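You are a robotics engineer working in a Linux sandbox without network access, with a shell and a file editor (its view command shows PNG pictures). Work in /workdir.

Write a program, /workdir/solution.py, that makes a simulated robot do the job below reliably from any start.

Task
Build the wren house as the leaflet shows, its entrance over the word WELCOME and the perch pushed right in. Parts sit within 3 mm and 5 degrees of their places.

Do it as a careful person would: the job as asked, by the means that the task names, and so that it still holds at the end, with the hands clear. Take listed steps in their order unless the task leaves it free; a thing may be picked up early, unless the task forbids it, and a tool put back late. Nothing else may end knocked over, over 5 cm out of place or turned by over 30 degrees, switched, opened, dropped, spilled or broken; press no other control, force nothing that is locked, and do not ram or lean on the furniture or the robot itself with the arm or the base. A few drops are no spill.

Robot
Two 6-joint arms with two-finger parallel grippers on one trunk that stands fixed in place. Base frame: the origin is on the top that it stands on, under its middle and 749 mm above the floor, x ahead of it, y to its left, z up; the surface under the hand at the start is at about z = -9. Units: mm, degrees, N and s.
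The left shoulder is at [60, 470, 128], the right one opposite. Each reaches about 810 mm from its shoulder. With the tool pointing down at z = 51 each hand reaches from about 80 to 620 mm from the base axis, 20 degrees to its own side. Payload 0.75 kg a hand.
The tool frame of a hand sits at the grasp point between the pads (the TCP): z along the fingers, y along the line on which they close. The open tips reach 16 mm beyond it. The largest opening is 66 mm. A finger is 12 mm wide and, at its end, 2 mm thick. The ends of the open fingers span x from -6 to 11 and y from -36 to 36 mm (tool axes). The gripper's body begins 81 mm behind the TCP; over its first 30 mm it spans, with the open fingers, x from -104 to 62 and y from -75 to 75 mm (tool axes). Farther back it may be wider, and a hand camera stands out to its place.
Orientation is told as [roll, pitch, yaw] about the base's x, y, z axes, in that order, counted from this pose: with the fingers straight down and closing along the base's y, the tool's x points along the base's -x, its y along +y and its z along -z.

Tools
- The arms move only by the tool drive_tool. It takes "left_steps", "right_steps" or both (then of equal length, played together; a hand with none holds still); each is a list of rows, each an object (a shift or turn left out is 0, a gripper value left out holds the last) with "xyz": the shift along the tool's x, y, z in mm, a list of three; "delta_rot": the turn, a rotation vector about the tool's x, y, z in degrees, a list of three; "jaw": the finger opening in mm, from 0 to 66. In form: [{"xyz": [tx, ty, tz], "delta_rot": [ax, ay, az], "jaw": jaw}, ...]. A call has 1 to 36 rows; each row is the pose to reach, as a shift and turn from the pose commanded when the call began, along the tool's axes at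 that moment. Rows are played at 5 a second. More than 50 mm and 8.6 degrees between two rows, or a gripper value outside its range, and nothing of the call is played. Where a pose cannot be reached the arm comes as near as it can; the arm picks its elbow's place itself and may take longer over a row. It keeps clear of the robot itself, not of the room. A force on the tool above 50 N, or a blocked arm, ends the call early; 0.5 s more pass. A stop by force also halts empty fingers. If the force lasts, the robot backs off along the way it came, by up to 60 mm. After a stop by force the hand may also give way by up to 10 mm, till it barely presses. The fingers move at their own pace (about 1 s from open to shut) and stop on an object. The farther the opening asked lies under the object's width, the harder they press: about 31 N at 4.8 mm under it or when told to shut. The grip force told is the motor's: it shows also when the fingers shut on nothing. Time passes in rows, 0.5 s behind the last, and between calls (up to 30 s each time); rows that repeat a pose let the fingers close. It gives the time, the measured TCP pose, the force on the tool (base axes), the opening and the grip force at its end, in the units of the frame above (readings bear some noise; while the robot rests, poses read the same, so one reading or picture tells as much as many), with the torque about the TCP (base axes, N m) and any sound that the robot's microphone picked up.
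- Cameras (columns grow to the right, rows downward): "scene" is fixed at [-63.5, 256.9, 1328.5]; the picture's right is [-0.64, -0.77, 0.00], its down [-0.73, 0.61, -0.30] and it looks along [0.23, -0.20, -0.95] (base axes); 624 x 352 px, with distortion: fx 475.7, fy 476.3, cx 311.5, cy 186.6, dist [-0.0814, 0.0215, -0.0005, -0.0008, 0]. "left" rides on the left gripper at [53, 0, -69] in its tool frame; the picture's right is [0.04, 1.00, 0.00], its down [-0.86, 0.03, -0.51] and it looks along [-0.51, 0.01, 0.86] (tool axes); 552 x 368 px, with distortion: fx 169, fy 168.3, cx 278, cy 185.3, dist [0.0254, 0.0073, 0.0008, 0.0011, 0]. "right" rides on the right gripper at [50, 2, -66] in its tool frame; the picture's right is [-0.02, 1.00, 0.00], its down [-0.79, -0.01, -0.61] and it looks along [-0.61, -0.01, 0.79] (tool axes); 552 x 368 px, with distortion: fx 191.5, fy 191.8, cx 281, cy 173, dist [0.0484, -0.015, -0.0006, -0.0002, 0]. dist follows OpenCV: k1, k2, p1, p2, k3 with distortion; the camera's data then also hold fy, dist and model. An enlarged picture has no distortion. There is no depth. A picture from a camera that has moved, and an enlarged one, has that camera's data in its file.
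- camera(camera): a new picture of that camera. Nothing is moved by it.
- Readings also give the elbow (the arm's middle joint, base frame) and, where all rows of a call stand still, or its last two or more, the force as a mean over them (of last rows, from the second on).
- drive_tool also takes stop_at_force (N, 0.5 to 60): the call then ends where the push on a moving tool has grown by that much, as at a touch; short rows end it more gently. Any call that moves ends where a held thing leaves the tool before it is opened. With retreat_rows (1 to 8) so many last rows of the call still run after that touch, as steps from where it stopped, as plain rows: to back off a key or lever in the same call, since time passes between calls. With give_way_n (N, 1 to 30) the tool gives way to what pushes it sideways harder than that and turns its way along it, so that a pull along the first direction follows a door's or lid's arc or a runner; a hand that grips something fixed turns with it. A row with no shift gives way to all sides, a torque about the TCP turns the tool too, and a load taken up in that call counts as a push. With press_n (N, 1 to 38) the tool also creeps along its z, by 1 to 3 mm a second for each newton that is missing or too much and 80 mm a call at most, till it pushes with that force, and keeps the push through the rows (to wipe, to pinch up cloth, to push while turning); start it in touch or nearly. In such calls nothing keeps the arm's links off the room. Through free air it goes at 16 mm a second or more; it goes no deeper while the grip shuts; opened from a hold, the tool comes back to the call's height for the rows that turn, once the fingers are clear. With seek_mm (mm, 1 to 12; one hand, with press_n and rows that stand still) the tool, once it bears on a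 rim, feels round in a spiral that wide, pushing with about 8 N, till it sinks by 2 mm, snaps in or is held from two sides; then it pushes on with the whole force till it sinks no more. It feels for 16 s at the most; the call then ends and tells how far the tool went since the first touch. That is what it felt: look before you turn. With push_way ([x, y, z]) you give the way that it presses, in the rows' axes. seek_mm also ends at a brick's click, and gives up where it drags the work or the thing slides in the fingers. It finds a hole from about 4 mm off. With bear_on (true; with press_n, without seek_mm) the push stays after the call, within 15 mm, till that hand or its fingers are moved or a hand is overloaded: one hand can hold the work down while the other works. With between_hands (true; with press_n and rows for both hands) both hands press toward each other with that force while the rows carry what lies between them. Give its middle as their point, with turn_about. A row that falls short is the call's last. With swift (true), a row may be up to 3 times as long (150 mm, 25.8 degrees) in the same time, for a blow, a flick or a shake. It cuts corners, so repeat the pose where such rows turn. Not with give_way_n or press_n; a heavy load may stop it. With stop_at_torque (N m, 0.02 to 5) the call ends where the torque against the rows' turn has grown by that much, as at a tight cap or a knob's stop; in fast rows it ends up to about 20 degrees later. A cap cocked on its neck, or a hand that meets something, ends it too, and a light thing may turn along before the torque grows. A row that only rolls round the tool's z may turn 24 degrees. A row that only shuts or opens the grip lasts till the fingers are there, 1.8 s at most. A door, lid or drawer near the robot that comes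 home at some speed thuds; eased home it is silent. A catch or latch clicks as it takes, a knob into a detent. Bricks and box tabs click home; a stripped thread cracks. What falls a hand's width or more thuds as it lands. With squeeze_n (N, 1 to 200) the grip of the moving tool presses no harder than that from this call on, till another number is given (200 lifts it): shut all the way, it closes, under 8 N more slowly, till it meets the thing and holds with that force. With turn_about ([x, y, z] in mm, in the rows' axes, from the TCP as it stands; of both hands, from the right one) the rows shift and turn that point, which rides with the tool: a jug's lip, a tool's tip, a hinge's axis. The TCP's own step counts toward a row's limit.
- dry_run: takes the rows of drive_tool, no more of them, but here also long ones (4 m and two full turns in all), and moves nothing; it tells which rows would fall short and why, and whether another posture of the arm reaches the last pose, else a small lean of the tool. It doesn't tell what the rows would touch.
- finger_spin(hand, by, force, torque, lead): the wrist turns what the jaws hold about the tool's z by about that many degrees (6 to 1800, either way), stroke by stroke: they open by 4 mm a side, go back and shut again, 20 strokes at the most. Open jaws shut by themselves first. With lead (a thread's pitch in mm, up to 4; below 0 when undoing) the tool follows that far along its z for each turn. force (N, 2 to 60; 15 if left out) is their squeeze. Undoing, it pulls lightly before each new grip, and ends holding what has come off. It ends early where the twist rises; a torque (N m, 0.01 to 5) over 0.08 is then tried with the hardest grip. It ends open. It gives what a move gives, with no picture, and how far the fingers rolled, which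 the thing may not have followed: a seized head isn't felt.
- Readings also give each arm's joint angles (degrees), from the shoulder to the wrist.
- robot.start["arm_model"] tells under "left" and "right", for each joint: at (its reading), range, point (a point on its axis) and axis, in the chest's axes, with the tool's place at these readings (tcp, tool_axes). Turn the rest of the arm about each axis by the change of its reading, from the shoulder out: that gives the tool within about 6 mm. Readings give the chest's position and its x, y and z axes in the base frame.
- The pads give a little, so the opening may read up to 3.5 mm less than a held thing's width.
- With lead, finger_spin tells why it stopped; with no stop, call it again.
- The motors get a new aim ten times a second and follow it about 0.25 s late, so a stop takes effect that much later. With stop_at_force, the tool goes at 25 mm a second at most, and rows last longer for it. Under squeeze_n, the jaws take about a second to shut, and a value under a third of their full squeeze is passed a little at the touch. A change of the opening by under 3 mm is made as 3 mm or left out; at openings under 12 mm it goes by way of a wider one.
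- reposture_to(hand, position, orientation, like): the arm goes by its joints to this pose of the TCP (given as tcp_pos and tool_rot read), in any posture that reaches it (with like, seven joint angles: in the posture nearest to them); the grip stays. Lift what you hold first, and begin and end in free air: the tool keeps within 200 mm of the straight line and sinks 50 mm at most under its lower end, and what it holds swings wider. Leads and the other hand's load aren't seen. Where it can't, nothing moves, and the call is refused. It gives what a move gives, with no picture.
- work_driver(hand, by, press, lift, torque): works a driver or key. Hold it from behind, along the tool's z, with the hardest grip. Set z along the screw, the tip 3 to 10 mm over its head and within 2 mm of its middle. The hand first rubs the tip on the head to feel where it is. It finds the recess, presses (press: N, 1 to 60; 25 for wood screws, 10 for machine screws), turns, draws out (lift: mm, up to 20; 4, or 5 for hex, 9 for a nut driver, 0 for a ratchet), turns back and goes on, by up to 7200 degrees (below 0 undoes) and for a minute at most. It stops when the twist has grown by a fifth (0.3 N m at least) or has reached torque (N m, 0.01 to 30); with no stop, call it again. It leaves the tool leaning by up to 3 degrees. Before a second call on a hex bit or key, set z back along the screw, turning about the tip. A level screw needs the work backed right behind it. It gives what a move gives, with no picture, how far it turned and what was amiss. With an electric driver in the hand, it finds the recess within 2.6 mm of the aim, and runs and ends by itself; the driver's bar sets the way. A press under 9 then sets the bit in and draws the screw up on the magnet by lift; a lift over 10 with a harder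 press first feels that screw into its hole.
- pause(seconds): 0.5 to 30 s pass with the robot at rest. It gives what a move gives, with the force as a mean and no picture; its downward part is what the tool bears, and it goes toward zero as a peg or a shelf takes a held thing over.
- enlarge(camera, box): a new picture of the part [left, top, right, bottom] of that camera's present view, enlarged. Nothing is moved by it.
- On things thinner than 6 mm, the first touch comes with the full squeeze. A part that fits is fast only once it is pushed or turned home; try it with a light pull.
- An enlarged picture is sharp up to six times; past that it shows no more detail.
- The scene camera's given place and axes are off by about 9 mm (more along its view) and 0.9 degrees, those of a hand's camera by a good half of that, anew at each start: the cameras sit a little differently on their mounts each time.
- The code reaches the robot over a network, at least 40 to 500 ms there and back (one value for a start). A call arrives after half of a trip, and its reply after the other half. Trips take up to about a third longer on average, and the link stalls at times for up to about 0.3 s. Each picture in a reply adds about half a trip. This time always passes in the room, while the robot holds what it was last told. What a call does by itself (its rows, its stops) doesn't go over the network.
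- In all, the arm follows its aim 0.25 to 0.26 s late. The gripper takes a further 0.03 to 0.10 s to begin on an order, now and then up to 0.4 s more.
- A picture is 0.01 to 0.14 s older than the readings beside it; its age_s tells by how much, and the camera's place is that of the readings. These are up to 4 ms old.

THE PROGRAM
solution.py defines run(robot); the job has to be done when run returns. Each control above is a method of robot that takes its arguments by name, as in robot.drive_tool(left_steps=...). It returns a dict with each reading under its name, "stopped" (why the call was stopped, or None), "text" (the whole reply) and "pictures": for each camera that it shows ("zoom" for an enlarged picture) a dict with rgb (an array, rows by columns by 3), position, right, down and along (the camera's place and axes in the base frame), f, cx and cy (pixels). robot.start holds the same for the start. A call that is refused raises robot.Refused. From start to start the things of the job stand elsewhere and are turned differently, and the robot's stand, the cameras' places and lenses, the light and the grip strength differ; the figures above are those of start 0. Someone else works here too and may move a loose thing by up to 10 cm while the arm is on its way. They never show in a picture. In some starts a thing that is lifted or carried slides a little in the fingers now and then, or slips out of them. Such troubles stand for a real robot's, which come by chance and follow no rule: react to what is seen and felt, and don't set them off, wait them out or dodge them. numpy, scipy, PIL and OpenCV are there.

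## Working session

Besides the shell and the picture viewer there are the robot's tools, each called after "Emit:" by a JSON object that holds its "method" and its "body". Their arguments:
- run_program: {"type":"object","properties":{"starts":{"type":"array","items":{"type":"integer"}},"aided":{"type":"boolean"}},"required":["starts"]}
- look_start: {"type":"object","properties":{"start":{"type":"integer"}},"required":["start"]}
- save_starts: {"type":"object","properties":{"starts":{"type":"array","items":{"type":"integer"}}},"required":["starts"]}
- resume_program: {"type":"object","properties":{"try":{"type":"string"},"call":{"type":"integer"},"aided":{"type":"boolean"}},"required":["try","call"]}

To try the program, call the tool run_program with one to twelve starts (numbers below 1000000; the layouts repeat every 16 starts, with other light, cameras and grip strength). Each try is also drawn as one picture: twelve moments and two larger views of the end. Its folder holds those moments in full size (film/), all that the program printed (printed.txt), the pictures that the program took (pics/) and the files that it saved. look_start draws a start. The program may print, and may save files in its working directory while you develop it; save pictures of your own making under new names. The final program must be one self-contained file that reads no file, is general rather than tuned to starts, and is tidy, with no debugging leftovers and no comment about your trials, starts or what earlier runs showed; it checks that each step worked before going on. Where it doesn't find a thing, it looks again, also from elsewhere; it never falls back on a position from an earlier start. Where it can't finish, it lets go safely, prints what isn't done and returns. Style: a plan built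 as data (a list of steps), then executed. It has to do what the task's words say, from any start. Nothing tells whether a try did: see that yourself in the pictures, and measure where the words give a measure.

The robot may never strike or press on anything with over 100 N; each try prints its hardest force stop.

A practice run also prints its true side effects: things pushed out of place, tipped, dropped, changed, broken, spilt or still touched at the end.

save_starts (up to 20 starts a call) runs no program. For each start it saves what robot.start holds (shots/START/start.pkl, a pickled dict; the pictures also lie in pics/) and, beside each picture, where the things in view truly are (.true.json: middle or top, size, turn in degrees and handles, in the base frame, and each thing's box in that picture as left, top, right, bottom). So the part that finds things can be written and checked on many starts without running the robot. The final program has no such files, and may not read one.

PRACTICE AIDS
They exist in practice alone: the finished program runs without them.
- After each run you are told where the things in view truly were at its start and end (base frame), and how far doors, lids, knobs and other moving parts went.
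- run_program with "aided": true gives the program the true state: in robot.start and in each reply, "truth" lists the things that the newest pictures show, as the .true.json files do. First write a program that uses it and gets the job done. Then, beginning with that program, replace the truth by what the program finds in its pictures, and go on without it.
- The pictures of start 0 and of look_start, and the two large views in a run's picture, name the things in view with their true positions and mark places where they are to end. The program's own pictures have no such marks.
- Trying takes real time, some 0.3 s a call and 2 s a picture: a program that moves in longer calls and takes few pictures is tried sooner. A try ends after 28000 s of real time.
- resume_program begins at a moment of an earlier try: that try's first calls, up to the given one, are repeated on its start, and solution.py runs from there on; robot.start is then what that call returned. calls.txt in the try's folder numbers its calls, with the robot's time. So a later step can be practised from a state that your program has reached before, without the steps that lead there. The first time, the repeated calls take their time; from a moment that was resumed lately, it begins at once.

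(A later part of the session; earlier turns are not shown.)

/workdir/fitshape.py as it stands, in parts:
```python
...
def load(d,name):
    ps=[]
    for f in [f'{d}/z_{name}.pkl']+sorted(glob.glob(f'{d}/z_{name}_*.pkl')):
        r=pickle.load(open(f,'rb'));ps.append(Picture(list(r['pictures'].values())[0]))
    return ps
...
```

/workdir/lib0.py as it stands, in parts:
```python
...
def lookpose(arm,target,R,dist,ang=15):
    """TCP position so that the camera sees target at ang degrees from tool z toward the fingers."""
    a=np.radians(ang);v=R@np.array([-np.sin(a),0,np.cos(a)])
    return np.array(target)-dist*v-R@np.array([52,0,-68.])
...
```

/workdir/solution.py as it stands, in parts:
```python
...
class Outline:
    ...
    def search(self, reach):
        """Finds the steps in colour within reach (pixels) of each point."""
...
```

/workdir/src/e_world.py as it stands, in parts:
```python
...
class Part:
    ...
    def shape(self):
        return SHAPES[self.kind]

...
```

View /workdir/pics/e1.png

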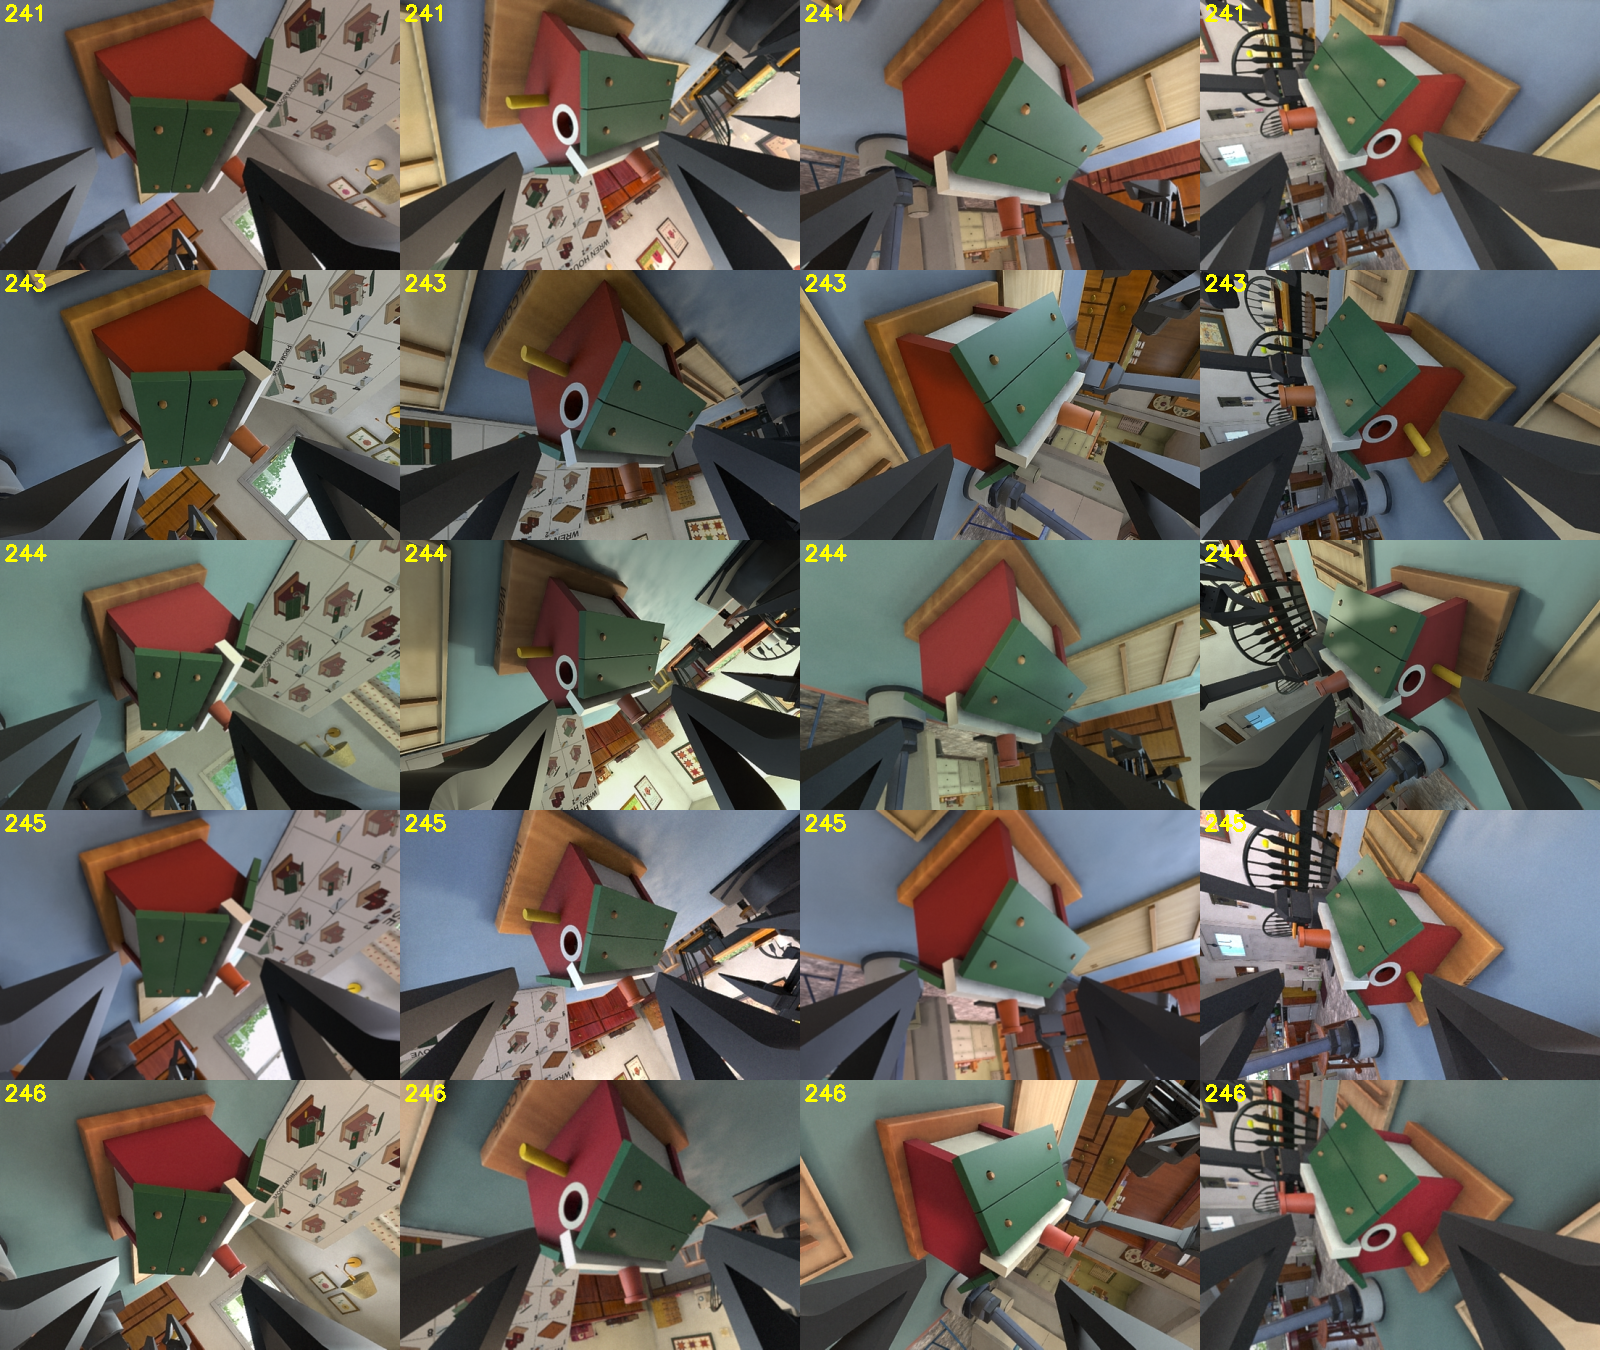

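View /workdir/pics/e2.png

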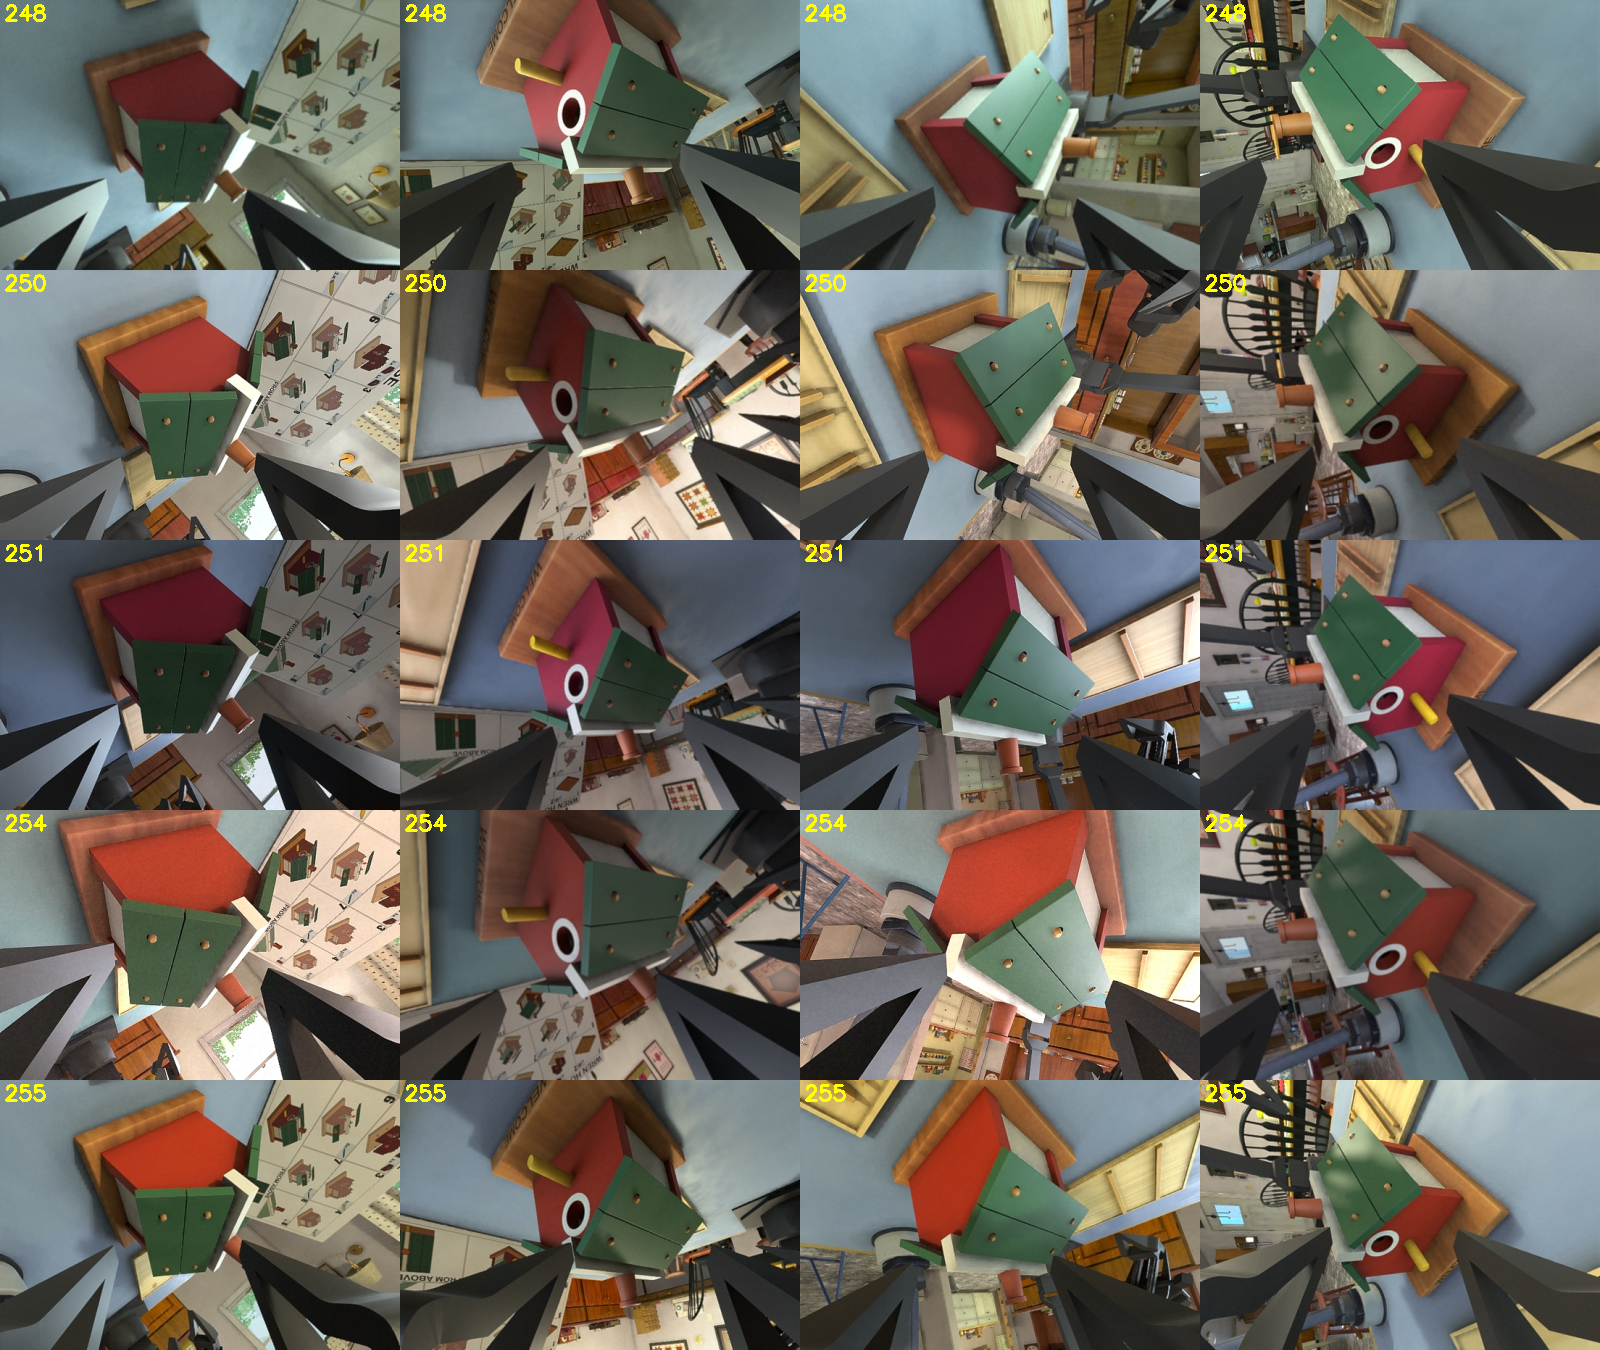

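```bash
cd /workdir; python3 - <<'E'
import glob,cv2,numpy as np,json
cells=[]
for n in (241,243,246,250,254,255):
    fs=sorted(glob.glob(f'runs/055_start{n}/pics/*.png'),key=lambda f:int(f.split('/')[-1].split('_')[0]))
    def spot(f):
        j=json.load(open(f[:-3]+'json')); p,a=np.array(j['position']),np.array(j['along']); return p,p+a*(15-p[2])/a[2]
    for i in range(90,len(fs)):
        p,s=spot(fs[i])
        if s[1]<-90 and s[0]>310 and p[1]<-60 and p[2]<200: break
    print(n,fs[i].split('/')[-1])
    for f in fs[i-2:i]:
        im=cv2.imread(f); k=min(400/im.shape[1],300/im.shape[0]); im=cv2.resize(im,None,fx=k,fy=k,interpolation=cv2.INTER_AREA)
        c=np.zeros((300,400,3),np.uint8); c[:im.shape[0],:im.shape[1]]=im[:300,:400]; cv2.putText(c,str(n),(4,20),0,0.7,(0,255,255),2); cells.append(c)
cv2.imwrite('pics/e3.png',np.vstack([np.hstack(cells[k:k+4]) for k in range(0,12,4)]))
E
```

```text
241 603_zoom.png
243 662_zoom.png
246 632_zoom.png
250 597_zoom.png
254 599_zoom.png
255 567_zoom.png
```

View /workdir/pics/e3.png

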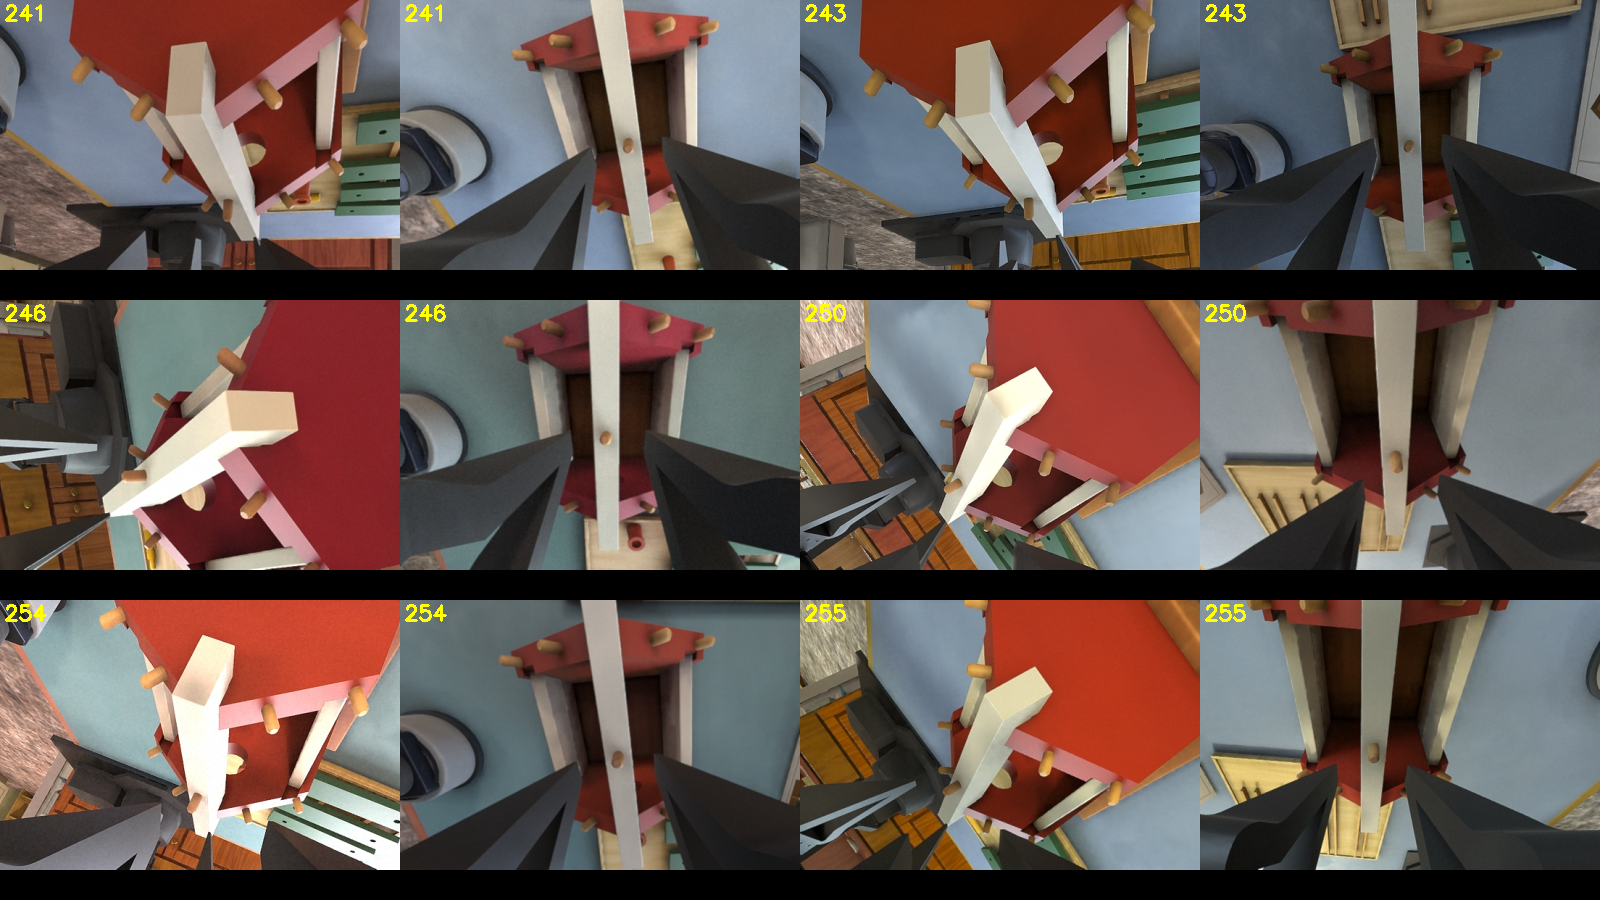

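```bash
cd /workdir; grep -n -i -E "open\(|imread|imwrite|pickle|np\.(load|save)|truth|sleep|debug|trial" solution.py; grep -n "print(" solution.py; python3 - <<'E'
import tokenize,re
bad=[t for t in tokenize.generate_tokens(open('/workdir/solution.py').readline) if t.type in (tokenize.COMMENT,tokenize.STRING) and re.search(r'\b(starts?|runs?|earlier|tried|showed|practice)\b',t.string,re.I)]
for t in bad: print(t.start[0],t.string[:140])
E
```

```text
2248:                print(f"Setback at '{step.title}': {obstacle}")
2262:            print(f"Stopped: {obstacle}. Not done: " + "; ".join(step.title for step in PLAN[done:]))
1510 # the price from which on a pose isn't tried
```

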